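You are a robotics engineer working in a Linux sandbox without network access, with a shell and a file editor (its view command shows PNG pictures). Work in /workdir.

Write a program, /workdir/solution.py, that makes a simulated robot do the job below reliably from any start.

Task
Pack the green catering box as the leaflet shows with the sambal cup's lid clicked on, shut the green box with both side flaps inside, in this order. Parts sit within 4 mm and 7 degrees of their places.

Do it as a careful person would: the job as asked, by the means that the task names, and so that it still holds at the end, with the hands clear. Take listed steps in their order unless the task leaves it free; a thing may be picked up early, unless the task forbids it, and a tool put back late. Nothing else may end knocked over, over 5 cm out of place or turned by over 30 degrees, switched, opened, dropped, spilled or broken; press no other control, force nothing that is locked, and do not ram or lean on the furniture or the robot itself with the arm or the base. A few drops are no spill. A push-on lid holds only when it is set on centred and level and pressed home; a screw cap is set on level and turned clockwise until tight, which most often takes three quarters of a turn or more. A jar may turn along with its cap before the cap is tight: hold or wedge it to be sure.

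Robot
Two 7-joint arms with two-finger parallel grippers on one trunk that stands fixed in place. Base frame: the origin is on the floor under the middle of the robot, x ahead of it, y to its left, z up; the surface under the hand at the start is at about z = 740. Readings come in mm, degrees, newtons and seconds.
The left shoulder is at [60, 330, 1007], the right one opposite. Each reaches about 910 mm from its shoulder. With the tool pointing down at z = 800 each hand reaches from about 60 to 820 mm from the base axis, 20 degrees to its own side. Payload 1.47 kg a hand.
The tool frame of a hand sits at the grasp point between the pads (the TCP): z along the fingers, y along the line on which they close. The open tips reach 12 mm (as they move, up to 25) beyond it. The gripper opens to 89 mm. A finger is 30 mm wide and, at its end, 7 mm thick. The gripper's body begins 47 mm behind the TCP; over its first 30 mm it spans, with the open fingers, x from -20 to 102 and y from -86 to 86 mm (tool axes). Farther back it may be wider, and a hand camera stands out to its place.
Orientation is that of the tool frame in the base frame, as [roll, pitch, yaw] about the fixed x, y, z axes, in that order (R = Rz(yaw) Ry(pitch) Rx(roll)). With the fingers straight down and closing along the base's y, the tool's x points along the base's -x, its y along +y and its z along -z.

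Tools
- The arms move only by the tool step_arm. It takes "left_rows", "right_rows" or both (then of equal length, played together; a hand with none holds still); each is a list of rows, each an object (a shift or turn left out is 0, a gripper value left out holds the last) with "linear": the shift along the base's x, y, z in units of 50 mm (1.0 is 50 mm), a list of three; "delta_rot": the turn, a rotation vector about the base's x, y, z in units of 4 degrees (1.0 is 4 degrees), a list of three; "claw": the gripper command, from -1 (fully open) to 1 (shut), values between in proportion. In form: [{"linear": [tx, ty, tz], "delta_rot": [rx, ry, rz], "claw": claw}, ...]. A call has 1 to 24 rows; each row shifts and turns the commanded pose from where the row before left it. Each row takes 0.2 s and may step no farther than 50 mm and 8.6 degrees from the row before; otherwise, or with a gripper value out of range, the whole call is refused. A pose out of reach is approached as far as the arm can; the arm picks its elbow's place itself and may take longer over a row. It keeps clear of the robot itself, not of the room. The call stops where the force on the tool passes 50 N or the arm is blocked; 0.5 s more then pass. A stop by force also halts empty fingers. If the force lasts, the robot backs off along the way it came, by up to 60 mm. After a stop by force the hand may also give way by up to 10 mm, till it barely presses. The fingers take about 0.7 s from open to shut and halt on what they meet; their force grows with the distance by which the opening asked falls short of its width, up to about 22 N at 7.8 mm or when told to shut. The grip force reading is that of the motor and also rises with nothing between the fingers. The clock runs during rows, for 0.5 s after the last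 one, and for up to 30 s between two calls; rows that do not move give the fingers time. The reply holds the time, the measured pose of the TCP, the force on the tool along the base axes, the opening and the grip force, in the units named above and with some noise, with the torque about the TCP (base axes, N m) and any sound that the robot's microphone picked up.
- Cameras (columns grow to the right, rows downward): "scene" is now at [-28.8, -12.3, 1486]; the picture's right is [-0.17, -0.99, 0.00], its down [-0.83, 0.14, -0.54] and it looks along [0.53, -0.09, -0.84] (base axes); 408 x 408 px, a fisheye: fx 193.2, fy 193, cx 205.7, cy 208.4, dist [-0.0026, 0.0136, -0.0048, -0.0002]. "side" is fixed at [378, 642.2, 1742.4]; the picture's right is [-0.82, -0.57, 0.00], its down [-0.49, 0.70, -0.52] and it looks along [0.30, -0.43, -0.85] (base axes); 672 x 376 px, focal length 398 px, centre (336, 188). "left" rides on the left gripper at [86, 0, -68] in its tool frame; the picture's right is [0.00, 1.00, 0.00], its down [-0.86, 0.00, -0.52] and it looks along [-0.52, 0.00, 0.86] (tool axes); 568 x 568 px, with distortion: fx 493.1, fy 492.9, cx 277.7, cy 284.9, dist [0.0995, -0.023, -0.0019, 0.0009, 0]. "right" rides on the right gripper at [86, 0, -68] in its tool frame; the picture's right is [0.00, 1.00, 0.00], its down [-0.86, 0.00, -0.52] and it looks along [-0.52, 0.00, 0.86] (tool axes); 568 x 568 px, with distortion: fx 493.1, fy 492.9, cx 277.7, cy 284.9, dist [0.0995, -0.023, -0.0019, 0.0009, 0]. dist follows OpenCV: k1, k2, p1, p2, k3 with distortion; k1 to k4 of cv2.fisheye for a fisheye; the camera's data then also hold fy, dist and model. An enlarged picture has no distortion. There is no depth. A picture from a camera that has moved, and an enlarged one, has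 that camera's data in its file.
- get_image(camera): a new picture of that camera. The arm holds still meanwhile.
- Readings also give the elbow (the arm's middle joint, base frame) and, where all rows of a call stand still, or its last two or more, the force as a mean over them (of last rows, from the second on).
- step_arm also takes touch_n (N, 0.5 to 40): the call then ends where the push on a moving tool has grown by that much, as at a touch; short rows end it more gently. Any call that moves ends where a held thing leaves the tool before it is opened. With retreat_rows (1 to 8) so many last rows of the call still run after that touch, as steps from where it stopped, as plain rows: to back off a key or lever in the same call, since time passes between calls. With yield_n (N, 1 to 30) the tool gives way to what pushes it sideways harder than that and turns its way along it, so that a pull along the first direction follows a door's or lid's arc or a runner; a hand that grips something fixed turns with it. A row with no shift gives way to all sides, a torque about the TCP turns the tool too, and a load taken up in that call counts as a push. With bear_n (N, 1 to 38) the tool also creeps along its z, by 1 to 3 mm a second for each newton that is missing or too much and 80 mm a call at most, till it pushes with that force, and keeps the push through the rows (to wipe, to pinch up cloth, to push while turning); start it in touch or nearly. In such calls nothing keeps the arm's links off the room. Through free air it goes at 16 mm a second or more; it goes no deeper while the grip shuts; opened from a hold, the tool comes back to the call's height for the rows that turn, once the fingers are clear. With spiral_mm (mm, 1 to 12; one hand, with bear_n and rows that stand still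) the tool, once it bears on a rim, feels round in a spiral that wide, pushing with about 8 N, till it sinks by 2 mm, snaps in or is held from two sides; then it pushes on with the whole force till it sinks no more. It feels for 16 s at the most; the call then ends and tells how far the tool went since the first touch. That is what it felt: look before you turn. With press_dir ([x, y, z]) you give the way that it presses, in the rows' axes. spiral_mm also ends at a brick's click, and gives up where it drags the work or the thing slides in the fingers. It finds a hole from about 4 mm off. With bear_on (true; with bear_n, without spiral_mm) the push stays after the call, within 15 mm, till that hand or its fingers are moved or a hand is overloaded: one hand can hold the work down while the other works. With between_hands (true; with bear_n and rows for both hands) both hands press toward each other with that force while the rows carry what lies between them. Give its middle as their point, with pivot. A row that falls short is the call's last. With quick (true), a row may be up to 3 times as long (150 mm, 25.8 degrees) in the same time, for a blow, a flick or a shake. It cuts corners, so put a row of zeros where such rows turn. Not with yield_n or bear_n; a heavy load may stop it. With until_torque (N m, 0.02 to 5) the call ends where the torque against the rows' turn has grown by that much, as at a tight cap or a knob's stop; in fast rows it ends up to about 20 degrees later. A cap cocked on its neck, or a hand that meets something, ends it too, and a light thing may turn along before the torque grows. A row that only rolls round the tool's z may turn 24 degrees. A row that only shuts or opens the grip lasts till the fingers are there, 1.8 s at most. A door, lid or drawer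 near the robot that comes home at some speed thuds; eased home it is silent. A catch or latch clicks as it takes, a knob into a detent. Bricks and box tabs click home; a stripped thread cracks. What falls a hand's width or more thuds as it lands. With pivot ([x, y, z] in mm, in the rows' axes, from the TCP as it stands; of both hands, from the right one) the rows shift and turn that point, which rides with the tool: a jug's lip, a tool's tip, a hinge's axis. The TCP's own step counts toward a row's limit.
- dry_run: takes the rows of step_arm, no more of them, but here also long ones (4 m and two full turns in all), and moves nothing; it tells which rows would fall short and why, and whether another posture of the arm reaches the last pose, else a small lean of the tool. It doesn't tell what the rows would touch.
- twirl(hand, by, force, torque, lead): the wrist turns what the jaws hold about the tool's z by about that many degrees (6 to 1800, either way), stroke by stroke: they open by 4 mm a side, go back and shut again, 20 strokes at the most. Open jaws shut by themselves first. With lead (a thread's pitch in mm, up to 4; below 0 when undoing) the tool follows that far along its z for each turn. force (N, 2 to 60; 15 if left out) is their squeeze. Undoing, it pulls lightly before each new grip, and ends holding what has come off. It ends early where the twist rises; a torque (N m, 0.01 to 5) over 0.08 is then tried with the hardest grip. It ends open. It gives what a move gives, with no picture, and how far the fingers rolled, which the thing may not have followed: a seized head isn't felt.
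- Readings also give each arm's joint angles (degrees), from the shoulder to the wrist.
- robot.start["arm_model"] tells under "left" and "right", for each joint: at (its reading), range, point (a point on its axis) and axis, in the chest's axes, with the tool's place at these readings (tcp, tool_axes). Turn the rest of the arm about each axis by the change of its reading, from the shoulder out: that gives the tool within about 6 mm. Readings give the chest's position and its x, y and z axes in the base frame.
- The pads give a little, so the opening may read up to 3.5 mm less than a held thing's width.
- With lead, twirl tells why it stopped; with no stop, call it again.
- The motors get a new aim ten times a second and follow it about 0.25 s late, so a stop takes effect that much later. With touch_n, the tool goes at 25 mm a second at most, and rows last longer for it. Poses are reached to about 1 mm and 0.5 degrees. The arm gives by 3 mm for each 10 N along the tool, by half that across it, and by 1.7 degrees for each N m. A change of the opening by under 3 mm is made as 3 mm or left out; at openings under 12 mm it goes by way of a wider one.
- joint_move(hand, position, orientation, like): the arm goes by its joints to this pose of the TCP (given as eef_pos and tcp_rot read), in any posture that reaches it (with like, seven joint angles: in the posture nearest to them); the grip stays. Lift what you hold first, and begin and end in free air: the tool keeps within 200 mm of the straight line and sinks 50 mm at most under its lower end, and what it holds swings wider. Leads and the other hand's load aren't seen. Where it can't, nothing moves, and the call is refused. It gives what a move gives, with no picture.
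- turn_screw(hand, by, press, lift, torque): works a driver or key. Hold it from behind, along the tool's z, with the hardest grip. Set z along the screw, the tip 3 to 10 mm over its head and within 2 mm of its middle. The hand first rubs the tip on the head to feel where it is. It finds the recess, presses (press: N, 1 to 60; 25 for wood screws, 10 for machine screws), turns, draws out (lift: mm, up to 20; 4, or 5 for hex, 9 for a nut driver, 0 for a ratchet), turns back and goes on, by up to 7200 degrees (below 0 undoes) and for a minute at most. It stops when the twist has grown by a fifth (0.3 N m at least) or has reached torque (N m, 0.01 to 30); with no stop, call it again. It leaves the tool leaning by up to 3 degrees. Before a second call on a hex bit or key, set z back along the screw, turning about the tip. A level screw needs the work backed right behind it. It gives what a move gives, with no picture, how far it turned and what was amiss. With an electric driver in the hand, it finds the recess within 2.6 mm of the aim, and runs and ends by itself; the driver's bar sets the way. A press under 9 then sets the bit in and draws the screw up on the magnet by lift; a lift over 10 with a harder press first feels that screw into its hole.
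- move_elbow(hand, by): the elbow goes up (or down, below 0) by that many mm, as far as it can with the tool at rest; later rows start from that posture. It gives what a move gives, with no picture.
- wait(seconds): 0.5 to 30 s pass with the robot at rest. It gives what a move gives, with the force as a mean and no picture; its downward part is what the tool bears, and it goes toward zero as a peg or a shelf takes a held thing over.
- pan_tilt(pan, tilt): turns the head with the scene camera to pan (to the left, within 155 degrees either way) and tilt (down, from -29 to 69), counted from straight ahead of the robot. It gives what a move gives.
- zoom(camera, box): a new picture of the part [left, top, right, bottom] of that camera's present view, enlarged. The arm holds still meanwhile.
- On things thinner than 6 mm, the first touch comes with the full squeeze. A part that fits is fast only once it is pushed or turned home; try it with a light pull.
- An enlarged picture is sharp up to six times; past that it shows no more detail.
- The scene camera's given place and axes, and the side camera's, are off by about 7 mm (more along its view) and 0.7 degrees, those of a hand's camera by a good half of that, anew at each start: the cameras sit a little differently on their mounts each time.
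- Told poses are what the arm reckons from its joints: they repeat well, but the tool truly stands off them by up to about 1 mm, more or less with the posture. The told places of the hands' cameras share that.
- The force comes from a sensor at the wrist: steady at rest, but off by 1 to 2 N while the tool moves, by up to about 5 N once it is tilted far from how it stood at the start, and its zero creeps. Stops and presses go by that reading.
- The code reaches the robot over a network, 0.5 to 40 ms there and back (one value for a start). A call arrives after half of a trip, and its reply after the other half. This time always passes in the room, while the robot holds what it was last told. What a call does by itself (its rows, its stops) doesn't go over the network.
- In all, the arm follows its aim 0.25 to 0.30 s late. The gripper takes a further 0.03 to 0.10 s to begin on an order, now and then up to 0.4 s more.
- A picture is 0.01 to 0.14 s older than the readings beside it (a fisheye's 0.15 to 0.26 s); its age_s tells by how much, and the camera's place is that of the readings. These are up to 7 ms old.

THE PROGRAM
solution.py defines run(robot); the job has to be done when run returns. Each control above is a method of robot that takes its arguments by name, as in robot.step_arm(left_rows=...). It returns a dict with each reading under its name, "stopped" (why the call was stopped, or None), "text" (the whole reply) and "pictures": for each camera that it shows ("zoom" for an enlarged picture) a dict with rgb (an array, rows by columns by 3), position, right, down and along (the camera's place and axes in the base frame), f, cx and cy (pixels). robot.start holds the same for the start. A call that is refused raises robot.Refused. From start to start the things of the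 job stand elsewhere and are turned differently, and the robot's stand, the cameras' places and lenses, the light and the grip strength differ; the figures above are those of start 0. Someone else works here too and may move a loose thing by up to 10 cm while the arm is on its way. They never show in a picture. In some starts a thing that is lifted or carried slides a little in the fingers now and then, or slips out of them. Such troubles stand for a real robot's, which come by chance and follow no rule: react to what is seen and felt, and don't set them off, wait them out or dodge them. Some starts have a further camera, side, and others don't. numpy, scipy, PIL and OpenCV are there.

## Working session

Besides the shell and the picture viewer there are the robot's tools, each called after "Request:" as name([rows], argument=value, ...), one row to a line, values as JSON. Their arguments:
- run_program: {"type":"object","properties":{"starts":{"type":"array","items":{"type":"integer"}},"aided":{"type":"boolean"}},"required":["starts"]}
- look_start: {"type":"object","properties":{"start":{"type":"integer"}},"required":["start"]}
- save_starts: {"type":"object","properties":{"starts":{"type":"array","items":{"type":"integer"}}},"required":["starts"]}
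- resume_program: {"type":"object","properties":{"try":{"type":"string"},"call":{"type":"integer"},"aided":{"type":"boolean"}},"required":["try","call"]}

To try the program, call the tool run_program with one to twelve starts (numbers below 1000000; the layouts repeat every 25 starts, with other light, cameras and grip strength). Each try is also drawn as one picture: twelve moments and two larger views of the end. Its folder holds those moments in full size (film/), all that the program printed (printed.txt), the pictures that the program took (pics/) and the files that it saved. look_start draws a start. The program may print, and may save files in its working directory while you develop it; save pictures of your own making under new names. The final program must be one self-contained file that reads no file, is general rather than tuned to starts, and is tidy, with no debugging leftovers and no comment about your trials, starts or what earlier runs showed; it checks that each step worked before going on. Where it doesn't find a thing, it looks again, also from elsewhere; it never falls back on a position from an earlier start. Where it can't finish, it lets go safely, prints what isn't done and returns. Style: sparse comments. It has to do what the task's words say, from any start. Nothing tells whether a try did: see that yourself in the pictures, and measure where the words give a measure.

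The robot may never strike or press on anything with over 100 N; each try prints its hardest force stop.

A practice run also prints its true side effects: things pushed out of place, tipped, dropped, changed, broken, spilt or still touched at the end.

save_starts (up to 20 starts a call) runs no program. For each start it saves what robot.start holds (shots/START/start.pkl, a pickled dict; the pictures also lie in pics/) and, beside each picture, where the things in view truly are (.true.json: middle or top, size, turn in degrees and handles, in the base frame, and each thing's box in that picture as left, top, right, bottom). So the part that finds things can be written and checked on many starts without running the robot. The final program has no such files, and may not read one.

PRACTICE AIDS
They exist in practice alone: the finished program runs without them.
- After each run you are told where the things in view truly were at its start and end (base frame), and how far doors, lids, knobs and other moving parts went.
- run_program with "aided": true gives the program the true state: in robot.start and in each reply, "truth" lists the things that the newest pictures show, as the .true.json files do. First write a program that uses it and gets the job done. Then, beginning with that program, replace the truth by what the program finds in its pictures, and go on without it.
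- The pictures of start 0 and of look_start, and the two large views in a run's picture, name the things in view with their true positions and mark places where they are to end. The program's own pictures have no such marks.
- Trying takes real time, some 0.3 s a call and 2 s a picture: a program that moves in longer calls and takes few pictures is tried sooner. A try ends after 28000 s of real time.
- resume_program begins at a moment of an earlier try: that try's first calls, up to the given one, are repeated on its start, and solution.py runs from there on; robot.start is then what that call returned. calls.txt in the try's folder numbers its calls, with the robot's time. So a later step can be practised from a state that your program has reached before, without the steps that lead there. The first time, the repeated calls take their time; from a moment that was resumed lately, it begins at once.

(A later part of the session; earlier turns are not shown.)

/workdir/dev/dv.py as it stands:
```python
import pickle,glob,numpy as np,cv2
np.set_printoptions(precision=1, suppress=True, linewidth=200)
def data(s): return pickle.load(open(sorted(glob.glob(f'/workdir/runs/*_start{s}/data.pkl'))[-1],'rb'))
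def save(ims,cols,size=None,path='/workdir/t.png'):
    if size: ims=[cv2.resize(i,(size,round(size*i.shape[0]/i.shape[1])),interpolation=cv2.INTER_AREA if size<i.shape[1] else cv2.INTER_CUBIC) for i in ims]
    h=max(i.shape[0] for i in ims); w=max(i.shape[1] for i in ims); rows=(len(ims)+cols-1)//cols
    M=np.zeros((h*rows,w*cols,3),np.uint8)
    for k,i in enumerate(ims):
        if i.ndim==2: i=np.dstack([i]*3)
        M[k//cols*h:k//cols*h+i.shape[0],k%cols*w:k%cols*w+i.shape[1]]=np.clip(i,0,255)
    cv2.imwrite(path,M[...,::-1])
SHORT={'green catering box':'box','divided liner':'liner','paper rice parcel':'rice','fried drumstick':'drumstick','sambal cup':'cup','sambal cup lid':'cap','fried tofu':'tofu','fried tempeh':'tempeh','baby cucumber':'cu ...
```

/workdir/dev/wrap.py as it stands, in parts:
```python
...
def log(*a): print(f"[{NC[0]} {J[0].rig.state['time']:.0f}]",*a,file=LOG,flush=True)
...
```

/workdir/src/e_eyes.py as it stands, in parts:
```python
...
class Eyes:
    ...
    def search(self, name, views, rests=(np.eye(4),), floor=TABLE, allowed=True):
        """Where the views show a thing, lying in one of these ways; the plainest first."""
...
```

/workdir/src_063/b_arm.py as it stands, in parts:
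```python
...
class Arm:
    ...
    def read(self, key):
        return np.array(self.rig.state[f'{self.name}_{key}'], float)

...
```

```bash
cd /workdir; cat > /tmp/a.py <<'E'
import glob,re,numpy as np
rows=[]
for f in sorted(glob.glob('runs/06[2-5]_*/log.txt'))+sorted(glob.glob('runs/05[37]_*/log.txt')):
    step=''
    for l in open(f):
        m=re.search(r'\] pack (\w+)',l)
        if m: step=m[1]
        m=re.search(r'fit liner \[\d+, \d+\] ([\d.]+) moved ([\d.]+) err \[(.*?)\] (\S+)',l)
        if m and step not in('','liner'):
            e=np.array(m[3].split(),float); rows.append((f[5:17],step,float(m[1]),float(m[2]),e[:2],float(m[4])))
print(len(rows))
for r in rows:
    if r[3]>1.5 or np.hypot(*r[4])>2: print(*r)
E
python3 /tmp/a.py | head -50; cat src/e_eyes.py | sed -n 1,110p
```

```text
637
062_start100 tofu 0.62 0.3 [-2.2 -0.7] -0.3
062_start100 tofu 0.63 0.0 [-2.1 -0.6] -0.3
062_start100 tofu 0.64 0.0 [-1.9 -0.7] -0.2
062_start100 tempeh 0.62 0.1 [-1.9 -0.8] -0.2
062_start100 tempeh 0.62 0.0 [-1.9 -0.8] -0.2
062_start101 cap 0.66 0.4 [-2.8 -1.6] 0.5
062_start101 tofu 0.59 0.4 [-2.6 -1.5] 0.5
062_start101 tempeh 0.56 0.8 [-2.4 -1.5] 0.5
062_start101 tempeh 0.53 0.9 [-1.3 -1.6] 0.6
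062_start101 tempeh 0.59 1.0 [-2.6 -1.3] 0.5
062_start101 tempeh 0.55 0.0 [-2.5 -1.4] 0.5
062_start101 tempeh 0.65 4.6 [-2.6 -1.8] 0.3
062_start101 tempeh 0.66 0.1 [-2.  -0.8] 0.1
062_start101 cucumber 0.65 0.7 [-2.2 -1.5] 0.3
062_start101 cucumber 0.69 0.0 [-2.5 -1.6] 0.2
062_start101 cucumber 0.59 0.9 [-0.5 -2.1] 0.3
062_start101 cucumber 0.66 0.6 [-2.3 -1.3] 0.1
062_start104 drumstick 0.71 2.0 [-0.5 -0.1] 0.1
062_start104 tofu 0.63 0.1 [-2.4  0.9] -0.0
062_start104 tofu 0.64 0.2 [-2.1  1.2] -0.0
062_start104 tempeh 0.6 0.0 [-2.3  1. ] -0.0
062_start104 tempeh 0.62 0.2 [-1.9  1. ] -0.0
062_start104 cucumber 0.57 0.2 [-2.7  1. ] 0.4
062_start105 drumstick 0.72 1.7 [-0.6  0.1] 0.3
062_start105 cucumber 0.59 1.9 [1.1 0.7] -0.4
062_start108 tofu 0.67 0.2 [2.  0.8] 0.4
062_start108 cucumber 0.64 0.1 [1.9 0.8] 0.4
062_start108 cucumber 0.6 0.1 [2.  0.9] 0.3
062_start108 cucumber 0.65 0.0 [2.  0.8] 0.4
062_start108 cucumber 0.64 0.0 [1.9 0.8] 0.4
064_start108 cucumber 0.63 0.1 [-2.  -0.3] -0.5
065_start110 drumstick 0.73 1.9 [-0.2 -0.2] 0.0
065_start117 cucumber 0.69 5.5 [ 0.9 -5.7] 0.5
065_start117 cucumber 0.61 0.1 [ 0.8 -5.8] 0.5
065_start117 cucumber 0.59 0.1 [ 0.8 -5.7] 0.3
065_start117 cucumber 0.58 0.0 [ 0.9 -6. ] 0.4
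065_start119 drumstick 0.73 1.6 [-0.  1.] -0.4
065_start121 drumstick 0.72 2.3 [0.8 0.2] 0.3
065_start121 cucumber 0.47 1.9 [ 1.7 -0.5] -0.2
065_start122 drumstick 0.69 2.0 [ 0.1 -0.7] -0.3
065_start123 drumstick 0.73 3.0 [-0.8 -0. ] -0.3
065_start124 drumstick 0.74 1.9 [-0.7 -0.3] -0.1
065_start124 cucumber 0.48 1.7 [-0.4  0.4] -0.3
065_start126 drumstick 0.74 1.7 [ 0.7 -0.1] -0.3
065_start129 drumstick 0.72 2.4 [0.  0.6] 0.6
053_start38/ drumstick 0.66 1.6 [-0.   0.4] 0.5
053_start38/ cap 0.68 0.1 [0.5 2.2] 0.6
053_start38/ tofu 0.65 0.3 [0.3 2.3] 0.3
053_start38/ tofu 0.62 0.1 [0.6 2.3] 0.4


# ---------------------------------------------------------------- finding the things

CELL = 3.0
GRID = np.stack(np.meshgrid(np.arange(255, 920, CELL), np.arange(-590, 600, CELL), indexing='ij'), -1)


def form(name, pose, hinges):
    return [apply(pose, part) for part in (box_form(*hinges) if name == 'box' else SAMBAL if name == 'cup' else FORMS[name])]


def plan_view(views, height, cover):
    """What each view shows of a level plane: the cells that it sees, and their colours."""
    points = np.c_[GRID.reshape(-1, 2), np.full(GRID.size // 2, height)]
    layers = []
    for view in views:
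        pixels = view.project(points)
        cells = np.nonzero(view.framed(pixels))[0]
        cells = cells[~hidden(view.fingers() + cover, points[cells], view.camera[:3, 3])]
        if len(cells):
            layers.append((cells, view.colour(np.resize(pixels[cells], (len(cells) // 500 + 1, 500, 2))).reshape(-1, 3)[:len(cells)]))
    return layers


def candidates(name, half, layers, allowed, contents=()):
    """Where a thing's colours fill its footprint but not the ground round it: (score, x, y, yaw)."""
    like, seen, light = np.zeros((3, *GRID.shape[:2]), np.float32)
    for cells, colours in layers:
        like.flat[cells] += np.max([likeness(tone, colours) for tone in (name, *contents)], 0)
        light.flat[cells] = np.minimum(colours[:, 1], np.where(seen.flat[cells], light.flat[cells], np.inf))
        seen.flat[cells] += 1
    like, seen = like / np.maximum(seen, 1), np.minimum(seen, 1)
    if name in PALE:  # the steel dishes have this hue too, but are not light from every side
        around = cv2.GaussianBlur(light, (0, 0), 30 / CELL) / (cv2.GaussianBlur(seen, (0, 0), 30 / CELL) + 1e-6)
        like *= np.clip((light / (around + 1e-6) - 1) / 0.12, 0, 1)
    span = CELL * np.arange(-(norm(half) + 25) // CELL, (norm(half) + 25) // CELL + 2)
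    patch = np.stack(np.meshgrid(span, span, indexing='ij'), -1)

    def mean(mask):
        mask = (mask / mask.sum()).astype(np.float32)
        return cv2.filter2D(like, -1, mask, borderType=0) / np.maximum(cv2.filter2D(seen, -1, mask, borderType=0), 0.5)

    yaws = [0] if name in ROUND else np.arange(0, 180, 10)
    scores = []
    for yaw in yaws:
        beyond = norm(patch) - half[0] if name in ROUND else (np.abs(patch @ rz(yaw)[:2, :2]) - half).max(-1)
        scores.append(mean(beyond < -3) - mean((beyond > 5) & (beyond < 20)))
    best, turn = np.max(scores, 0) * allowed, np.argmax(scores, 0)
    found = []
    while len(found) < 4 and best.max() > 0.1:
        cell = np.unravel_index(best.argmax(), best.shape)
        found.append((best[cell], *GRID[cell], yaws[turn[cell]]))
        best[norm(GRID - GRID[cell]) < max(25, 0.6 * half.min())] = 0
    return found


# How far a fit may stray from its guess, along and about three axes.
UPRIGHT = (30, 30, 0.01, 0.01, 0.01, 20)
ANY_LEVEL = (30, 30, 2, 0.01, 0.01, 20)
NEARBY = (3, 3, 0.01, 0.01, 0.01, 1)
ANY_WAY = (10, 10, 10, 18, 18, 12)
BETWEEN_PADS = (6, 0.5, 3, 0.3, 5, 0.5)
ALONG_PADS = (3, 0.5, 0.01, 0.01, 0.01, 0.01)

Fit = collections.namedtuple('Fit', 'agreement shown pose hinges')
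NO_FIT = Fit(0.0, 0.0, None, None)


class Eyes:
    def __init__(self, rig, scene):
        self.rig, self.scene = rig, scene

    def snap(self, arm):
        return View(arm, self.rig.call('get_image', camera=arm.name)['pictures'][arm.name])

    def cover(self, name, view):
        load = carried(view.tool @ view.load.pose, view.load.shape) if view.load and view.load.name != name else []
        return view.fingers() + view.near + load + self.scene.blocks(name)

    def balance(self, views):
        for arm in self.rig.arms:
            pixels = np.concatenate([v.raw[:350:4, ::4].reshape(-1, 3) for v in views if v.arm is arm]) + 1
            arm.grey = (np.median(pixels / pixels[:, 1:2], 0) * np.median(pixels[:, 1])).astype(np.float32)

    def calibrate(self, views, sightings):
        """Finds how the cameras sit on the hands, from the fingers and from things seen from several sides."""
        def camera(view, values):
            return nudged(view.tool @ view.arm.told_mount, values[3 - 3 * view.arm.side:])

        def pads(view):
            return lambda values: (camera(view, values), [apply(view.tool, part) for part in pad_form(view.width)])

        def placed(name, values):
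            x, y, yaw = values[13 + 3 * list(sightings).index(name):][:3]
            return self.scene.at[name] @ shift(x, y) @ rz(yaw)

        def thing(view, name):
            return lambda values: (camera(view, values), form(name, placed(name, values), self.scene.hinges + (values[12], 0, 0)))

        terms = [(view, 'fingers', carried(view.tool, finger_blocks(view.width)[1::5]), pads(view)) for view in views]
        terms += [(view, name, self.cover(name, view), thing(view, name)) for name in sightings
                  for view in sightings[name] if view.framed(view.project(self.scene.at[name][:3, 3]), -60)]
        start = np.zeros(13 + 3 * len(sightings))
        for arm in self.rig.arms:
            offset = inv(arm.told_mount) @ arm.mount
            start[3 - 3 * arm.side:][:6] = *offset[:3, 3], *turn_between(np.eye(4), offset)
        if sightings:
            values = adjust(terms, start, [4, 4, 6, 0.7, 0.7, 0.7] * 2 + [3] + [4, 4, 2] * len(sightings), (10, 5, 3, 3))[0]
        else:
```

```bash
cd /workdir; cat > /tmp/a.py <<'E'
import glob,re,numpy as np
rows=[]
for f in sorted(glob.glob('runs/06[2-5]_*/log.txt'))+sorted(glob.glob('runs/05[367]_*/log.txt')):
    seq=[]
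    for l in open(f):
        m=re.search(r'ALL line\[(.*?)\](\S+)',l)
        if m: seq.append(np.array(m[1].split(),float)[:2])
    if len(seq)>2:
        seq=np.array(seq); print(f[5:17], 'max',np.abs(seq).max(0), 'steps',np.hypot(*np.diff(seq,axis=0).T).round(1))
E
python3 /tmp/a.py | cut -c1-110; sed -n 110,220p src/e_eyes.py
```

```text
062_start100 max [1. 1.] steps [1. 0. 0. 0. 0. 0. 1.]
062_start101 max [5.  1.9] steps [1.  0.  0.  0.  1.  5.3 1.4]
062_start102 max [1. 1.] steps [1. 0. 0. 0. 0. 0. 0.]
062_start103 max [0.7 2.2] steps [1.  0.  0.  0.  0.  0.  0.1]
062_start104 max [1. 2.] steps [1. 0. 1. 1. 0. 0. 0.]
062_start105 max [1. 2.] steps [2. 0. 0. 0. 0. 0. 2.]
062_start106 max [0. 1.] steps [0. 0. 0. 0. 0. 0. 0.]
062_start107 max [1. 1.] steps [1. 0. 0. 0. 0. 0. 0.]
062_start108 max [2. 1.] steps [0. 0. 0. 1. 1. 0.]
062_start109 max [1. 1.] steps [2.2 0.  0.  1.  0.  0.  2.2]
063_start111 max [1.  0.2] steps [0. 0. 0. 0. 0. 0. 1.]
063_start112 max [1. 1.] steps [1. 0. 0. 1. 0. 0. 0.]
063_start113 max [1.7 1.5] steps [1.4 0.  0.  1.  0.  0.  0.9]
063_start114 max [1. 1.] steps [1. 0. 0. 0. 0. 0. 0.]
063_start115 max [1. 1.] steps [1. 0. 0. 0. 0. 0. 1.]
063_start118 max [2. 0.] steps [1. 0. 0. 0. 0. 0. 0.]
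063_start119 max [0.7 2.2] steps [1. 0. 0. 0. 0. 0. 1.]
063_start120 max [0.3 1. ] steps [1. 0. 0. 1. 1. 0. 0.]
065_start110 max [1. 2.] steps [2.  0.  0.  1.4 0.  0.  1. ]
065_start117 max [0.3 1. ] steps [2.1 0.  0.  0.  0.  0.  1. ]
065_start119 max [1. 1.] steps [2.2 0.  1.  0.  0.  0.  0. ]
065_start121 max [2. 3.] steps [3.  0.  0.  1.  0.  0.  1.4]
065_start122 max [1. 1.] steps [1. 0. 0. 0. 1. 0. 0.]
065_start123 max [1. 2.] steps [3.2 0.  0.  1.  0.  0.  1. ]
065_start124 max [0. 3.] steps [2. 0. 0. 1. 0. 0. 2.]
065_start125 max [1. 2.] steps [1.  0.  0.  1.  0.  0.  1.4]
065_start126 max [0. 2.] steps [2. 0. 0. 0. 1. 0. 1.]
065_start127 max [0. 1.] steps [1. 0. 0. 0. 0. 0. 0.]
065_start129 max [0. 2.] steps [2. 0. 0. 0. 0. 0. 1.]
053_start38/ max [1.7 2.4] steps [2.  0.  1.  0.9 0.  0.  0.9]
053_start41/ max [1.2 1.2] steps [0.  0.  2.2 1.  0.  0.  0.9]
053_start42/ max [0.5 2.2] steps [0.  0.  0.  0.  0.  0.  3.2]
053_start43/ max [0. 2.] steps [2. 0. 0.]
053_start52/ max [0. 1.] steps [1. 0. 0. 1. 0. 0. 0.]
053_start54/ max [1. 3.] steps [4.  0.  0.  0.  0.  0.  1.4]
053_start55/ max [1. 2.] steps [2.2 0.  1.  0.  0.  0.  1. ]
053_start64/ max [0. 1.] steps [0. 0. 0. 1. 0. 0. 0.]
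056_start41/ max [1. 1.] steps [0.  0.  0.  1.4 0.  0.  1. ]
056_start57/ max [2. 2.] steps [1.4 0.  0.  1.4 1.  0.  1. ]
056_start59/ max [1. 1.] steps [2. 0. 0. 1. 0. 0. 1.]
056_start60/ max [2. 0.] steps [2. 0. 0. 1. 1. 0. 0.]
056_start61/ max [1.2 1. ] steps [1.5 0.  0.  0.9 0.  0.  1. ]
056_start63/ max [0.7 2.2] steps [0.9 0.  0.9 0.9 0.9 0.  1.4]
056_start65/ max [1. 1.] steps [2. 0. 0. 0. 1. 0. 1.]
057_start41/ max [1. 0.] steps [1. 0. 0. 0. 0. 1. 1.]
057_start43/ max [2. 1.] steps [1. 0. 0. 1. 1. 0. 0.]
057_start67/ max [1. 1.] steps [1. 0. 0. 1. 0. 0. 2.]
057_start69/ max [1. 3.] steps [3.  0.  0.  1.4 0.  0.  1. ]
057_start71/ max [0. 1.] steps [2. 0. 0.]
057_start72/ max [3. 2.] steps [1.4 0.  0.  1.  0.  0.  2.1]
057_start73/ max [1. 3.] steps [3.2 0.  0.  1.  0.  0.  1. ]
057_start74/ max [1. 2.] steps [2. 0. 0. 0. 0. 0. 1.]
        else:
            values = adjust(terms, start, [3, 3, 5, 0.3, 0.3, 0.3] * 2 + [1], (45, 30, 15, 6, 3, 3))[0]
        for arm in self.rig.arms:
            arm.mount = nudged(arm.told_mount, values[3 - 3 * arm.side:])
        self.scene.at.update({name: placed(name, values) for name in sightings})

    def terms(self, name, view, guess, hinges, motion):
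        """The outlines that a view should show of a thing, when motion(values) has moved it from guess."""
        def model(parts):
            return lambda values: (view.camera, [apply(motion(values) @ guess, part) for part in parts])

        def box(values):
            return view.camera, form('box', motion(values) @ guess, hinges + values[6:])

        cover = self.cover(name, view)
        if not view.framed(view.project(guess[:3, 3]), -250):
            return []
        if name == 'liner':
            boxed = 'box' in self.scene.at and apart(guess, self.scene.at['box']) < 30
            walls = wall_form(apply(inv(guess), view.camera[:3, 3]))
            return [(view, name, cover, model([FORMS[name][0][1::2]] if boxed else FORMS[name])),
                    (view, 'walls', cover + carried(guess, solid(name)[1:]), model(walls))]
        if name == 'cup':
            facing = unit(apply(inv(guess), view.camera[:3, 3]) - (0, 0, 15))[2]
            parts = [(name, SAMBAL, facing > 0.3), ('plastic', [BASE], facing < -0.3),
                     ('plastic', FORMS[name], facing < 0.3 or tilt_of(guess) > 40)]
            return [(view, tone, cover, model(part)) for tone, part, shown in parts if shown]
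        return [(view, name, cover, box if name == 'box' else model(FORMS[name]))]

    def fit(self, name, views, guess, spread=UPRIGHT, reaches=(12, 5, 3, 3), axes=np.eye(4), riders=(), hinges=None):
        """The pose near guess that suits the views best. Riders move along with the thing and count with it."""
        frame, hinges = shift(*(middle(name, guess) - axes[:3, 3])) @ axes, self.scene.hinges if hinges is None else hinges

        def motion(values):
            return nudged(frame, values) @ inv(frame)

        group = {name: guess, **{rider: self.scene.at[rider] for rider in riders}}
        terms = [term for view in views for thing, pose in group.items()
                 for term in self.terms(thing, view, pose, hinges, motion)]
        if name == 'box':
            spread, reaches = [*spread, 6, 5, 5], (24, *reaches)
        values, agreement, shown = adjust(terms, np.zeros(len(spread)), spread, reaches)
        return Fit(agreement, shown, motion(values) @ guess, hinges + values[6:] if name == 'box' else None)

    def fit_box(self, views, guess):
        """As fit, but the lid and the flaps may have turned a long way."""
        folds = self.scene.hinges * (1, *[max(self.scene.hinges[1:]) > 20] * 2)
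        best = self.fit('box', views, guess, hinges=folds)
        for hinge, angles in enumerate([range(0, 137, 8), (0, 26, SPRUNG), (0, 26, SPRUNG)]):
            if hinge == 0 or folds[1:].any() and best.hinges[0] > ALMOST_IN:
                starts = [np.where(np.arange(3) == hinge, angle, best.hinges if hinge else folds) for angle in angles]
                best = max(best, *(self.fit('box', views, guess, hinges=start) for start in starts), key=lambda fit: fit.agreement)
        return best

    def search(self, name, views, rests=(np.eye(4),), floor=TABLE, allowed=True):
        """Where the views show a thing, lying in one of these ways; the plainest first."""
        fits, big = [NO_FIT], name in ('box', 'liner')
        for rest in rests:
            size = np.abs(rest[:3, :3]).round() @ SIZE[name]
            tone = 'plastic' if name == 'cup' and tilt_of(rest) > 40 else name
            layers = plan_view(views, floor + (55 if name == 'box' else min(20, size[2])), self.scene.blocks(name, *ORDER))
            for score, x, y, yaw in candidates(tone, size[:2] / 2, layers, allowed, self.scene.contents() * (name == 'box')):
                for turn in (0, 180) if big or name == 'drumstick' or tone != name else (-12, 12) if name == 'rice' else (0,):
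                    guess = shift(x, y, floor) @ rz(yaw + turn) @ shift(*-middle(name, rest)[:2]) @ rest
                    guess = guess if big else laid(name, guess, floor + 4 * (name in FOODS))
                    fit = self.fit(name, views, guess, ANY_LEVEL if name in self.scene.at and not big else UPRIGHT,
                                   (40, 25, 12, 5, 3) if name == 'box' else (16, 8, 4, 3))
                    plain = min(1, score / (0.45 if big or name in self.scene.fallen else 0.7)) * min(1, fit.shown / 0.6)
                    fits.append(fit._replace(agreement=fit.agreement * plain))
        return sorted(fits, key=lambda fit: -fit.agreement)

    def judge(self, name, views, pose):
        """How well a pose suits the views, each of which may be off by a little."""
        fits = [self.fit(name, [view], pose, (2, 2, 2, 0.01, 0.01, 0.5), (5, 3, 3)) for view in views]
        return sum(fit.agreement * fit.shown for fit in fits) / max(sum(fit.shown for fit in fits), 1.2)

    def locate(self, name, views, point):
        """How a thing near point lies, be it on its side or propped up on something."""
        rests, near = [np.eye(4)] + LYING.get(name, []), norm(GRID - point[:2]) < 45
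        found = [fit for rest in rests for floor in (TABLE, TABLE + 22)
                 for fit in self.search(name, views, [rest], floor, near)[:2] if fit.pose is not None]
        fits, floors = [NO_FIT], self.scene.floors(name, point)
        for fit in found:
            for resting in (laid(name, fit.pose, floor) for floor in floors):
                if fit.pose[2, 3] < resting[2, 3] + 9:
                    pose = self.fit(name, views, resting).pose
                    fits.append(fit._replace(pose=pose, agreement=self.judge(name, views, pose) + 0.02 * (tilt_of(pose) < 1)))
            spread = np.array(ANY_WAY) * (1, 1, 1, name != 'cucumber' or 1e-3, 1, 1)
            pose = self.fit(name, views, fit.pose, spread, (16, 10, 5, 3, 3), rz(yaw_of(fit.pose))).pose
            aloft = pose[2, 3] - laid(name, pose, max(floors))[2, 3]
            if aloft > 4 or aloft > -8 and norm(turn_between(fit.pose, pose)[:2]) > 10:
                fits.append(fit._replace(pose=pose, agreement=self.judge(name, views, pose) - 0.07))
        return max(fits, key=lambda fit: fit.agreement)

    def locate_box(self, views, point):
        guesses = [fit.pose for fit in self.search('box', views, allowed=norm(GRID - point[:2]) < 150)[:2]] + [self.scene.at.get('box')]
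        fits = [NO_FIT] + [self.fit_box(views, pose) for pose in guesses if pose is not None]
        return max((fit._replace(agreement=fit.agreement * min(1, fit.shown / 0.7)) for fit in fits), key=lambda fit: fit.agreement)

    def hollow_up(self, views, pose):
        """How plainly the views show the inside of the cap, were it to lie upside down."""
        found = []
        for view in views:
            rings = [apply(self.fit('cap', [view], pose, NEARBY).pose @ shift(z=10) @ ry(180), part) for part in HOLLOW]
            a, b, share, normals = view.outline(rings, 3, common=True)
            spots = np.vstack(rings)[a] + share * (np.vstack(rings)[b] - np.vstack(rings)[a])
            deep = (a >= len(rings[0])) & ~hidden(self.cover('cap', view), spots, view.camera[:3, 3])
            if deep.sum() > 10:
                found.append(np.median(view.edges('cap', view.project(spots[deep]), normals[deep], 2)[0].max(1)))
        return found
```

```bash
cd /workdir; cat dev/env.py; cat dev/h2.py; ls -la runs/065_start117/ | head -20
```

```text
import sys,time; sys.path.insert(0,'/workdir/dev')
from dv import *
import os
exec(''.join(open(f'/workdir/src/{n}').read() for n in sorted(os.listdir('/workdir/src')) if n.endswith('.py')))
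np.set_printoptions(precision=1, suppress=True, linewidth=200)
STARTS=(0,1,2,4,5,8,10,14,15,17,18)
class FakeRobot:
    def __init__(s,start): s.start=start
def setup(k):
    d=data(k); rig=Rig(FakeRobot(d['start'])); views={}
    for s in d['shots']:
        arm=getattr(rig,s['hand']); rig.state[arm.name+'_grip_width']=s['width']
        v=views[SHORT.get(s['tag'],s['tag']),s['hand'][0]]=View(arm,s['pic']); v.near=[]
    T={SHORT[n]:shift(*t['centre'][:2],t['foot_top_z'][0])@rz(t['yaw']) for n,t in d['truth'].items() if n in SHORT}
    return rig,views,T
def balance(rig,V):
    for a in rig.arms:
        px=np.concatenate([v.raw[:350:4,::4].reshape(-1,3) for key,v in V.items() if v.arm is a and key[0].startswith('sur')])+1
        a.grey=(np.median(px/px[:,1:2],0)*np.median(px[:,1])).astype(np.float32)
def draw(v,parts,im=None,z=1,col=(255,0,255),cover=(),common=False):
    if im is None: im=cv2.resize(((np.asarray(v.picture['rgb'])/255.)**0.8*255).astype(np.uint8),None,fx=z,fy=z,interpolation=cv2.INTER_CUBIC)
    a,b,s,n=v.outline(parts,4 if z==1 else 2,common=common); P=np.vstack(parts); P=P[a]+s*(P[b]-P[a]); uv=v.project(P)[~hidden(list(cover),P,v.camera[:3,3])]
    for u in ((uv+0.5)*z-0.5).round().astype(int):
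        if 0<=u[0]<im.shape[1] and 0<=u[1]<im.shape[0]: im[u[1]:u[1]+1+(z>2),u[0]:u[0]+1+(z>2)]=col
    return im
def crop(v,P,half,im,z):
    u=(v.project(P)*z).astype(int); h=half*z; im=np.pad(im,((h,h),(h,h),(0,0))); u=np.clip(u,0,568*z-1); return im[u[1]:u[1]+2*h,u[0]:u[0]+2*h]
def calibrated(k):
    rig,V,T=setup(k); balance(rig,V); f=f'/workdir/data/cal{k}.npy'
    if os.path.exists(f): x=np.load(f)
    else:
        sc=Scene(); sc.at=T; ft=[]; terms=[]
        for key,v in V.items():
            i=0 if v.arm is rig.left else 6
            def cam(x,v=v,i=i): return nudged(v.tool@v.arm.told_mount,x[i:i+6])
            terms.append((v,'box',v.fingers(),lambda x,cam=cam:(cam(x),[apply(T['box']@shift(x[12],x[13],0)@rz(x[14]),p) for p in box_form(105+x[15],[0,0])])))
            terms.append((v,'liner',v.fingers()+sc.blocks('liner'),lambda x,cam=cam:(cam(x),[apply(T['liner']@shift(x[16],x[17],0)@rz(x[18]),FORMS['liner'][0])])))
            if key[0].startswith('sur'): ft.append((v,'fingers',carried(v.tool,[finger_blocks(v.width)[i] for i in (1,6)]),lambda x,v=v,cam=cam:(cam(x),[apply(v.tool,p) for p in pad_form(v.width)])))
        x,q,n=adjust(ft,np.zeros(12),[3,3,5,.3,.3,.3]*2,[45,30,15,6,3,3])
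        x,q,n=adjust(terms+ft,np.r_[x,np.zeros(7)],[5,5,8,1,1,1]*2+[3,3,1,2]+[3,3,1],[10,6,3,3]); np.save(f,x)
    rig.left.mount=nudged(rig.left.told_mount,x[:6]); rig.right.mount=nudged(rig.right.told_mount,x[6:12])
    return rig,V,T
SH={v:k for k,v in SHORT.items()}
def load(run,only=None):
    import glob,pickle
    d=pickle.load(open(glob.glob(f'/workdir/runs/*{run}/shots.pkl')[-1] if '_' in run else sorted(glob.glob(f'/workdir/runs/*_start{run}/shots.pkl'))[-1],'rb'))
    rig=Rig(FakeRobot(d['start'])); V=[]
    for s in d['shots']:
        if only is not None and len(V) not in only: V.append(None); continue
        arm=getattr(rig,s['hand']); rig.state[arm.name+'_grip_width']=s['width']; arm.load=s['load'] and Load(s['load'][0],s['load'][1],Scene().shape(s['load'][0]),None,None); s['pic']['rgb']=cv2.imdecode(s['pic']['rgb'],1)
        v=View(arm,s['pic']); v.tool=s['tool'] if 'tool' in s else camera_pose(s['pic'])@inv(arm.told_mount); v.near=s.get('near',[]); v.s=s; v.index=len(V); arm.mount=s['mount']; arm.grey=s['grey']; V.append(v)
        v.T={n:shift(*t['centre'][:2],t['foot_top_z'][0])@rz(t['yaw']) for n,t in s['truth'].items() if n in SH}
    return rig,V
def bright(v,z=1,g=0.6): return cv2.resize(((np.asarray(v.picture['rgb'])/255.)**g*255).astype(np.uint8),None,fx=z,fy=z,interpolation=cv2.INTER_CUBIC)
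def loadpics(run,state,names,width=88.9):
    import json,pickle,glob
    st=pickle.load(open(state,'rb')); rig=Rig(FakeRobot(st['start'])); V={}
    for a,(m,t,g) in zip(rig.arms,st['mounts']): a.mount,a.told_mount,a.grey=m,t,g
    for n in names:
        f=glob.glob(f'/workdir/runs/{run}/pics/{n:03d}_*.json')[0]; p=json.load(open(f)); p['rgb']=cv2.imread(f[:-4]+'png')[...,::-1]
        arm=getattr(rig,f.split('_')[-1][:-5]); rig.state[arm.name+'_grip_width']=width; V[n]=View(arm,p); V[n].tool=camera_pose(p)@inv(arm.told_mount); V[n].near=[]; V[n].index=n
    return rig,V,st
exec(open('/workdir/dev/env.py').read())
# h2.py run name i,j,k ... : replay locate on recorded views
def stage(run,idx):
    rig,V=load(run,idx); vs=[V[i] for i in idx]; s=vs[-1].s; sc=Scene(); sc.at=dict(s['at']); sc.hinges=s.get('hinges',sc.hinges)
    sc.floors=lambda name,p:[TABLE,TABLE+4]
    for v in vs: v.arm.mount=v.s['mount']
    return rig,vs,sc,Eyes(rig,sc),s['truth']
if __name__=='__main__':
    run,name=sys.argv[1:3]
    for a in sys.argv[3:]:
        rig,vs,sc,eyes,T=stage(run,[int(i) for i in a.split(',')]); sc.fallen.add(name); t=time.time(); c=np.array(T[name]['centre'])
        import cProfile,pstats; pr=cProfile.Profile(); pr.enable()
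        f=eyes.locate(name,vs,c+(5,-5,0)); pr.disable()
        print(a,f'{f.agreement:.2f} {time.time()-t:.1f}s',f.pose is not None and f"tilt {tilt_of(f.pose):.0f} true {T[name]['tilt']} err {middle(name,f.pose)-c}")
        if os.environ.get('PROF'): pstats.Stats(pr).sort_stats('cumtime').print_stats(16)
total 75456
drwxr-xr-x   4 agent agent     4096 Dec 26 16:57 .
drwxr-xr-x 212 agent agent    12288 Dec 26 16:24 ..
-rw-r--r--   1 agent agent    16019 Jan  1  1970 calls.txt
drwxr-xr-x   2 agent agent     4096 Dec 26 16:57 film
-rw-r--r--   1 agent agent   911175 Jan  1  1970 film.png
-rw-r--r--   1 agent agent    38515 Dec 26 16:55 log.txt
drwxr-xr-x   2 agent agent    12288 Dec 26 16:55 pics
-rw-r--r--   1 agent agent      324 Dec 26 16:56 printed.txt
-rw-r--r--   1 agent agent 60451599 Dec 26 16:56 shots.pkl
-rw-r--r--   1 agent agent   120132 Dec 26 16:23 solution.py
-rw-r--r--   1 agent agent  1947530 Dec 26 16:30 state_142.pkl
-rw-r--r--   1 agent agent  1948128 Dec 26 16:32 state_204.pkl
-rw-r--r--   1 agent agent  1948588 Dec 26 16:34 state_237.pkl
-rw-r--r--   1 agent agent  1949048 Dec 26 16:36 state_289.pkl
-rw-r--r--   1 agent agent  1950106 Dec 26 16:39 state_363.pkl
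-rw-r--r--   1 agent agent  1950658 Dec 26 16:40 state_397.pkl
-rw-r--r--   1 agent agent  1953372 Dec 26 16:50 state_655.pkl
-rw-r--r--   1 agent agent  1947024 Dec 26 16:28 state_89.pkl
-rw-r--r--   1 agent agent    63638 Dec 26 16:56 trace.txt
```

```bash
cd /workdir; grep -E "ALL|RESULT" runs/065_start110/log.txt | cut -c1-200; grep -n -E "slide|nudge|fit drumstick" runs/065_start110/log.txt | cut -c1-110 | tail -40; tail -5 runs/065_start110/printed.txt | cut -c1-300
```

```text
[117 184]   ALL line[ 0.   0.  -0.5]0
[117 184]   RESULT line[ 0.   0.  -0.5]0 believed [0.1 0.1] l[42,-19,2,153,-9,15,14] r[-8,-18,2,103,13,96,85]
[195 302]   ALL line[-0.  -2.  -0.5]0 drum[-0.9 -0.5 -0.5]1
[195 302]   RESULT drum[-0.9 -0.5 -0.5]1 believed [1.6 0.5] l[43,-19,1,153,-9,15,14] r[-8,-18,2,103,13,96,85]
[243 370]   ALL line[-0.  -2.  -0.5]0 drum[-0.9 -0.5 -0.5]1 rice[-1.2 -1.7 -1.5]0
[243 370]   RESULT rice[-1.2 -1.7 -1.5]0 believed [1.  0.3] l[43,-19,1,153,-9,16,13] r[-8,-18,2,103,13,96,85]
[282 425]   ALL line[-0.  -2.  -0.5]0 drum[-0.9 -0.5 -0.5]1 rice[-1.2 -1.7 -1.5]0 cup[-0.4 -0.5 -1.5]
[282 425]   RESULT cup[-0.4 -0.5 -1.5] believed [0.5 0. ] l[-6,-18,0,103,13,96,86] r[42,-19,2,153,-9,15,14]
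[334 494]   ALL line[ 1.  -1.  -0.5]0 drum[ 0.1  0.5 -0.5]1 rice[-0.2 -1.7 -1.5]0 cup[-0.4 -0.5 -1.5] cap[-0.4 -0.5 -0.5]
[334 494]   RESULT cap[-0.4 -0.5 -0.5] believed [1.2 0. ] l[-6,-18,0,103,13,96,86] r[42,-19,2,153,-9,15,14]
[417 612]   ALL line[ 1.  -1.  -0.5]0 drum[ 0.1  0.5 -0.5]1 rice[-0.2 -1.7 -1.5]0 cup[-0.4 -0.5 -1.5] cap[-0.4 -0.5 -0.5] tofu[ 1.6 -1.  -1. ]2
[417 612]   RESULT tofu[ 1.6 -1.  -1. ]2 believed [0.7 1.8] l[-6,-18,0,103,13,96,86] r[42,-20,1,154,-9,15,14]
[478 701]   ALL line[ 1.  -1.  -0.5]0 drum[ 0.1  0.5 -0.5]1 rice[-0.2 -1.7 -1.5]0 cup[-0.4 -0.5 -1.5] cap[-0.4 -0.5 -0.5] tofu[ 1.6 -1.  -1. ]2 temp[ 1.2 -1.  -1.5]0
[478 701]   RESULT temp[ 1.2 -1.  -1.5]0 believed [0.8 0.4] l[-6,-18,0,103,13,96,86] r[43,-20,1,153,-10,15,14]
[551 803]   ALL line[-0.  -1.  -0.5]-1 drum[-0.3 -0.  -0.5]0 rice[ 0.1 -0.7 -1.5]0 cup[-0.8 -0.5 -1.5] cap[-0.8 -0.5 -0.5] tofu[ 0.1 -1.7 -1. ]1 temp[ 0.7 -2.3 -1.5]-1 cucu[-0.1 -0.2 -1. ]-1
[551 803]   RESULT cucu[-0.1 -0.2 -1. ]-1 believed [0.6 0.5] l[41,-19,3,153,-9,15,14] r[-5,-18,0,103,13,96,86]
70:[87 134]   fit drumstick [0, 1, 2, 3, 4, 5, 6, 7] 0.90 moved 0.0 err [0.8 1.8 0. ] -0.3 
98:[119 189]   fit drumstick [35] 0.95 moved 0.5 err [0.2 0.7 0. ] -0.3 
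99:[122 193]   fit drumstick [36] 0.69 moved 0.2 err [0.  0.9 0. ] -0.4 
100:[125 197]   fit drumstick [37] 0.44 moved 0.6 err [0.6 0.8 0. ] -0.5 
105:[129 201]   fit drumstick [38] 0.59 moved 0.4 err [ 1.2  0.2 -0.3] 0.9 
107:[134 211]   fit drumstick [39] 0.67 moved 0.4 err [ 0.7 -0.   0. ] 0.3 
108:[134 211]   fit drumstick [39] 0.49 moved 0.8 err [ 0.6  0.1 -0.2] -0.9 
111:[136 213]   fit drumstick [40] 0.67 moved 0.8 err [ 0.9 -0.4 -0. ] 0.2 
112:[136 213]   fit drumstick [40] 0.52 moved 0.7 err [ 0.6 -0.1 -0.7] -0.9 
125:[148 228]   fit drumstick [43, 44] 0.93 moved 1.7 err [ 0.2 -0.1  0. ] 0.1 
126:[148 228] slide drumstick
133:[163 252]   fit drumstick [45, 46] 0.93 moved 0.2 err [0.1 0.2 0. ] -0.2 
134:[163 252] slide drumstick
141:[180 278]   fit drumstick [47, 48] 0.93 moved 0.7 err [-0.6  0.4  0. ] -0.4 
142:[180 278] slide drumstick
149:[195 302]   fit drumstick [49, 50] 0.92 moved 1.2 err [0.2 0.5 0. ] -0.5 
181:[225 343]   fit drumstick [59, 60] 0.93 moved 0.1 err [-0.   0.5 -0. ] -0.5 
183:[225 343] slide rice
190:[243 370]   fit drumstick [61, 62] 0.92 moved 0.0 err [0.3 0.4 0. ] -0.6 
217:[282 425]   fit drumstick [70, 71] 0.91 moved 0.3 err [ 1.4  0.2 -0. ] -0.8 
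251:[334 494]   fit drumstick [79, 80] 0.89 moved 0.1 err [ 0.5 -0.1 -0. ] -0.6 
280:[374 557]   fit drumstick [92, 93] 0.89 moved 0.1 err [ 1.  -0.1 -0. ] -0.8 
313:[417 612]   fit drumstick [102, 103] 0.91 moved 0.0 err [ 0.7 -0.1 -0. ] -0.8 
348:[456 669]   fit drumstick [112, 113] 0.90 moved 0.1 err [-1.4 -0.2 -0. ] -0.7 
353:[456 669] slide tempeh
360:[478 701]   fit drumstick [114, 115] 0.91 moved 0.0 err [-1.5 -0.3 -0. ] -0.7 
397:[516 749]   fit drumstick [124, 125] 0.89 moved 0.5 err [ 1.4 -0.2 -0. ] -0.4 
403:[516 749] slide rice
405:[532 777] slide cucumber
412:[551 803]   fit drumstick [126, 127] 0.93 moved 0.4 err [-0.1 -0.2 -0. ] -0.1 
Trying again: the tofu slipped out of the fingers
The box is packed and shut.
t=986 cpu=93 line[-0.  -1.  -0.5]0 drum[-3.9  2.5 -0.5]2 rice[-1.2 -1.7 -1.5]1 cup[-1.4 -0.5 -1.5] cap[-1.4 -0.5 -0.5] tofu[-0.4  0.  -1. ]3 temp[-0.8  2.  -1.5]1 cucu[ 0.6 -0.2 -1. ]0
```

```bash
cd /workdir; cat > /tmp/b.py <<'E'
import glob,re,numpy as np,sys
def parse(l): return {m[0]:np.array(m[1].split(),float)[:2] for m in re.findall(r'(\w+)\[([-\d. ]+)\]',l)}
for f in sorted(sum((glob.glob(f'runs/{r}_*/log.txt') for r in sys.argv[1:]),[])):
    L=[l for l in open(f) if ' ALL ' in l]
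    P=open(f.replace('log','printed')).read()
    if 'packed and shut' not in P or not L: continue
    a=parse(L[-1].split('ALL')[1]); b=parse([l for l in P.split('\n') if l.startswith('t=')][-1])
    T=open(f).read().split('] shut')[-1]
    g=re.findall(r'grip (3.5|0) ([\d.]+) ([\d.]+)',T)[:5]
    print(f[5:17],' '.join(f'{k[:2]}{np.hypot(*(b[k]-a[k])):.1f}' for k in a if k in b and k!='cap'),'| end max %.1f'%max(np.hypot(*v) for v in b.values()), ' '.join(x[2] for x in g))
E
python3 /tmp/b.py 053 056 057 062 063 065; awk '/tuck_in|press_lid|unfork/' runs/065_start110/trace.txt | cut -c1-230 | sed -E 's/\[-?[0-9]+, -?[0-9]+, -?[0-9]+, -?[0-9]+, -?[0-9]+, -?[0-9]+, -?[0-9]+\]//g; s/shut.//; s/step_//' | grep -v joint | head -70
```

```text
053_start38/ li0.1 dr0.7 ri1.0 cu1.1 to1.1 te0.6 cu0.7 | end max 2.6 0.1 0.1 23.1 22.4
053_start42/ li0.9 dr1.0 ri1.4 cu1.0 to0.0 te0.0 cu0.0 | end max 2.7 0.1 0.1 23.2 20.3
053_start54/ li0.0 dr1.0 ri0.0 cu0.0 to1.0 te1.0 cu1.0 | end max 2.6 0.2 0.1 3.2 23.3 23.0
053_start55/ li1.0 dr0.8 ri1.0 cu0.6 to0.7 te0.7 cu0.9 | end max 1.7 0.1 0.1 3.9 20.4 19.9
053_start64/ li1.0 dr0.0 ri1.0 cu1.0 to1.0 te1.0 cu1.0 | end max 2.0 0.0 0.1 4.8 23.0 22.9
056_start61/ li1.5 dr1.0 ri1.0 cu0.0 to0.0 te1.4 cu1.0 | end max 1.5 0.1 0.0 22.8 22.9
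056_start63/ li0.9 dr2.0 ri3.0 cu1.0 to1.0 te1.0 cu1.5 | end max 1.6 0.0 0.0 23.0 22.7
057_start41/ li1.4 dr1.0 ri1.4 cu1.0 to1.0 te1.0 cu1.0 | end max 2.0 0.0 0.1 3.7 23.1 20.6
057_start43/ li1.0 dr1.4 ri0.0 cu1.4 to0.0 te1.4 cu0.0 | end max 2.9 0.2 0.1 15.2 16.2
057_start67/ li1.0 dr0.7 ri1.0 cu0.4 to0.5 te0.6 cu0.7 | end max 1.7 0.0 0.1 4.2 23.2 22.5
057_start69/ li0.0 dr0.0 ri1.4 cu1.0 to1.0 te1.0 cu0.0 | end max 2.7 0.0 0.0 2.6 17.5 17.9
057_start72/ li1.3 dr1.6 ri1.6 cu0.6 to0.9 te0.7 cu0.9 | end max 2.2 0.1 0.1 22.9 19.8
057_start73/ li1.0 dr1.0 ri1.4 cu1.0 to1.4 te1.0 cu1.0 | end max 2.7 0.0 0.0 20.3 16.4
057_start74/ li1.0 dr2.2 ri1.0 cu1.4 to1.4 te1.4 cu1.4 | end max 2.2 0.0 0.1 23.1 20.4
062_start100 li0.0 dr0.0 ri1.0 cu0.0 to0.0 te1.0 cu1.0 | end max 1.9 0.1 0.1 23.3 22.7
062_start101 li0.0 dr0.0 ri0.0 cu0.0 to0.0 te1.0 cu1.0 | end max 5.3 0.2 0.0 23.3 23.2
062_start102 li0.0 dr1.0 ri0.0 cu0.0 to0.0 te1.4 cu1.4 | end max 2.3 0.1 0.2 17.2 16.0
062_start103 li1.0 dr0.8 ri2.0 cu0.4 to0.9 te1.3 cu1.2 | end max 1.5 0.2 0.1 5.2 23.1 21.2
062_start104 li1.0 dr0.0 ri0.0 cu0.0 to1.0 te1.4 cu1.0 | end max 2.7 0.0 0.2 22.5 22.6
062_start105 li0.0 dr1.0 ri1.3 cu0.0 to1.0 te1.0 cu2.0 | end max 3.0 0.1 0.0 22.9 23.2
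062_start106 li1.0 dr1.0 ri0.0 cu0.0 to0.0 te0.0 cu0.0 | end max 1.9 0.0 0.1 21.3 21.1
062_start107 li1.0 dr3.0 ri0.0 cu1.0 to1.0 te1.4 cu1.0 | end max 3.8 0.0 0.2 22.9 20.6
062_start109 li1.0 dr0.8 ri1.0 cu0.4 to0.5 te0.7 cu1.2 | end max 1.8 0.0 0.0 22.7 22.0
063_start111 li1.4 dr1.0 ri0.9 cu1.0 to0.0 te0.9 cu0.9 | end max 1.5 0.0 0.0 22.9 22.9
063_start112 li1.0 dr1.7 ri2.6 cu2.4 to1.7 te1.4 cu1.1 | end max 2.9 0.1 0.1 3.9 22.5 22.7
063_start113 li0.0 dr0.8 ri0.9 cu0.6 to0.8 te1.7 cu1.1 | end max 2.2 0.1 0.0 23.0 23.0
063_start114 li0.0 dr0.6 ri0.7 cu0.5 to0.6 te0.5 cu0.9 | end max 2.5 0.0 0.1 20.9 20.9
063_start115 li1.0 dr1.0 ri1.0 cu0.0 to1.0 te1.4 cu1.0 | end max 2.2 0.1 0.0 23.0 20.8
063_start118 li1.0 dr0.0 ri0.0 cu1.0 to1.0 te0.0 cu1.4 | end max 2.4 0.0 0.1 23.2 22.6
063_start120 li1.0 dr1.0 ri0.9 cu0.0 to1.5 te1.0 cu1.4 | end max 1.6 0.0 0.1 4.1 24.0 19.7
065_start110 li0.0 dr4.4 ri1.6 cu0.6 to1.8 te4.6 cu0.7 | end max 4.6 0.0 0.1 23.2 22.4
065_start117 li1.0 dr0.9 ri0.0 cu1.0 to1.0 te1.4 cu0.9 | end max 4.4 0.1 0.1 3.1 16.8 17.2
065_start119 li1.0 dr1.4 ri1.4 cu1.0 to1.0 te1.0 cu1.0 | end max 2.4 0.0 0.0 16.1 15.1
065_start121 li0.0 dr1.0 ri0.0 cu0.0 to0.0 te1.0 cu0.0 | end max 2.2 0.1 0.1 18.9 17.9
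065_start123 li1.0 dr1.4 ri0.0 cu0.0 to1.4 te2.0 cu1.0 | end max 2.0 0.0 0.1 22.5 23.2
065_start125 li0.0 dr1.0 ri1.0 cu0.0 to0.0 te1.0 cu1.0 | end max 2.0 0.2 0.2 23.6 20.4
065_start126 li0.0 dr0.8 ri1.0 cu1.1 to0.8 te1.4 cu1.0 | end max 2.2 0.0 0.0 22.6 22.3
065_start127 li0.0 dr0.0 ri1.0 cu0.0 to0.0 te0.0 cu1.0 | end max 2.0 0.0 0.1 15.3 15.7
065_start129 li1.0 dr1.0 ri1.0 cu0.0 to1.0 te1.0 cu1.0 | end max 1.8 0.1 0.1 4.8 23.2 20.1
566 tuck_in  1 1.1s l [ 430.   311.1 1166.9]  w33.6 g0.1 F[-0.4 -0.6  0.6]
567 tuck_in  24 5.5s l [558.9 131.2 955.2]  w33.6 g0.1 F[-0.2 -0.7  0.2]
568 tuck_in  1 0.7s l [558.8 131.5 955.3]  w33.6 g0.0 F[ 0.  -0.6  0.1]
571 tuck_in  6 4.0s l [533.6 132.8 888.6]  w33.6 g0.1 F[ 0.  -0.6  0.3]
572 tuck_in  1 1.2s l [533.6 132.8 888.6]  w3.5 g0.0 F[ 0.3 -0.7  0.5]
573 tuck_in  17 3.9s l [506.6  97.8 899.2]  w0.3 g23.4 F[-0.5  0.  -1.9]
574 tuck_in  1 1.0s l [505.8  97.9 899.8]  w12.2 g0.1 F[-0.4 -0.3  0.4]
575 tuck_in  3 1.2s l [507.2  94.1 898.9]  w12.2 g0.1 F[ 0.  -0.2  0.3]
576 tuck_in  1 1.1s r [ 429.7 -310.6 1166.8]  w34.6 g0.0 F[0.5 0.9 0.7]
577 tuck_in  24 5.5s r [ 561.  -131.4  954.8]  w34.6 g0.0 F[-0.1  0.6 -0.6]
578 tuck_in  1 0.8s r [ 561.1 -131.6  955.2]  w34.6 g0.1 F[ 0.1  0.5 -0.1]
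581 tuck_in  6 4.0s r [ 535.6 -131.3  888.7]  w34.6 g0.1 F[-0.2  0.3 -0.2]
582 tuck_in  1 1.0s r [ 535.6 -131.3  888.7]  w2.9 g0.1 F[-0.2  0.5 -0.4]
583 tuck_in  17 4.0s r [508.  -97.9 899.7]  w2.9 g0.4 F[-0.3  0.3 -0.3]
584 tuck_in  1 0.9s r [508.  -98.  899.6]  w0.3 g23.2 F[-0.1  0.2 -0.3]
585 tuck_in  3 1.2s r [508.2 -98.  899.5]  w0.3 g23.5 F[-0.2  0.2  2.3]
586 tuck_in  3 1.2s r [508.4 -97.9 899.4]  w0.3 g22.5 F[-0.7  0.   3.9]
587 tuck_in  3 1.1s r [508.2 -97.6 899.4]  w0.3 g22.8 F[-0.2 -0.5  5.2]
588 tuck_in  6 1.8s l [484.   93.  899.6]  w12.2 g0.0 F[-0.8 -0.2  0.4] r [486.1 -98.1 898.3]  w0.3 g22.9 F[1.  0.5 3.2]
589 tuck_in  6 1.7s l [461.9  93.1 893.3]  w12.2 g0.1 F[-0.1  0.   0.6] r [463.9 -98.3 891.9]  w0.3 g22.4 F[ 1.3 -0.5  5.1]
590 tuck_in  6 1.8s l [443.   93.1 882.4]  w12.2 g0.0 F[-0.3 -0.2  0.4] r [443.5 -98.1 881.3]  w0.3 g23.4 F[ 1.9 -1.2  5.5]
591 tuck_in  6 1.8s l [424.6  92.9 869.1]  w12.2 g0.0 F[-0.5  0.   0.8] r [425.8 -98.1 866.8]  w0.3 g23.1 F[ 1.7 -0.2  5.1]
592 tuck_in  6 1.8s l [410.1  93.1 850. ]  w12.2 g0.0 F[-0.6 -0.4  1.1] r [412.4 -98.4 849. ]  w0.3 g23.1 F[1.7 0.  6.4]
593 tuck_in/unfork  1 0.7s l [410.1  93.1 850.1]  w14.7 g0.1 F[-0.6 -0.2  1.1]
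594 tuck_in/unfork  1 1.4s r [411.9 -98.4 848.8]  w14.1 g0.0 F[0.7 0.9 1.6]
595 tuck_in/unfork  15 3.6s l [452.8  93.  972.6]  w14.7 g0.0 F[-0.4  0.   0.3]
597 tuck_in/unfork  15 3.6s r [453.3 -98.2 968.4]  w14.1 g0.0 F[-0.1  0.6  0.1]
619 press_lid  1 1.5s r [ 421.3 -135.6 1012.9]  w0.0 g22.4 F[0.6 0.9 1.8]
621 press_lid  19 4.3s r [390.6   0.5 825.8]  w0.0 g22.7 F[-0.3  0.8  0.1]
622 press_lid  3 1.2s r [390.7   0.6 824.7]  w0.0 g22.1 F[-0.4  0.8  0. ]
623 press_lid  3 1.2s r [390.5  -0.3 822.5]  w0.0 g22.9 F[-0.4  0.9  0.1]
624 press_lid  3 1.1s r [390.9   1.  821.6]  w0.0 g22.8 F[-0.4  0.7  0. ]
625 press_lid  3 1.2s r [391.    0.6 819.4]  w0.0 g22.7 F[-0.2  0.9  0.2]
626 press_lid  3 1.1s r [390.6  -0.1 818.9]  w0.0 g21.8 F[-0.4  1.   0.8]
627 press_lid  3 1.2s r [390.7   0.4 818.7]  w0.0 g21.7 F[-0.4 -1.2  3.9]
628 press_lid  4 1.4s r [390.2   0.8 855.3]  w0.0 g22.5 F[-0.2  0.7  0.3]
```

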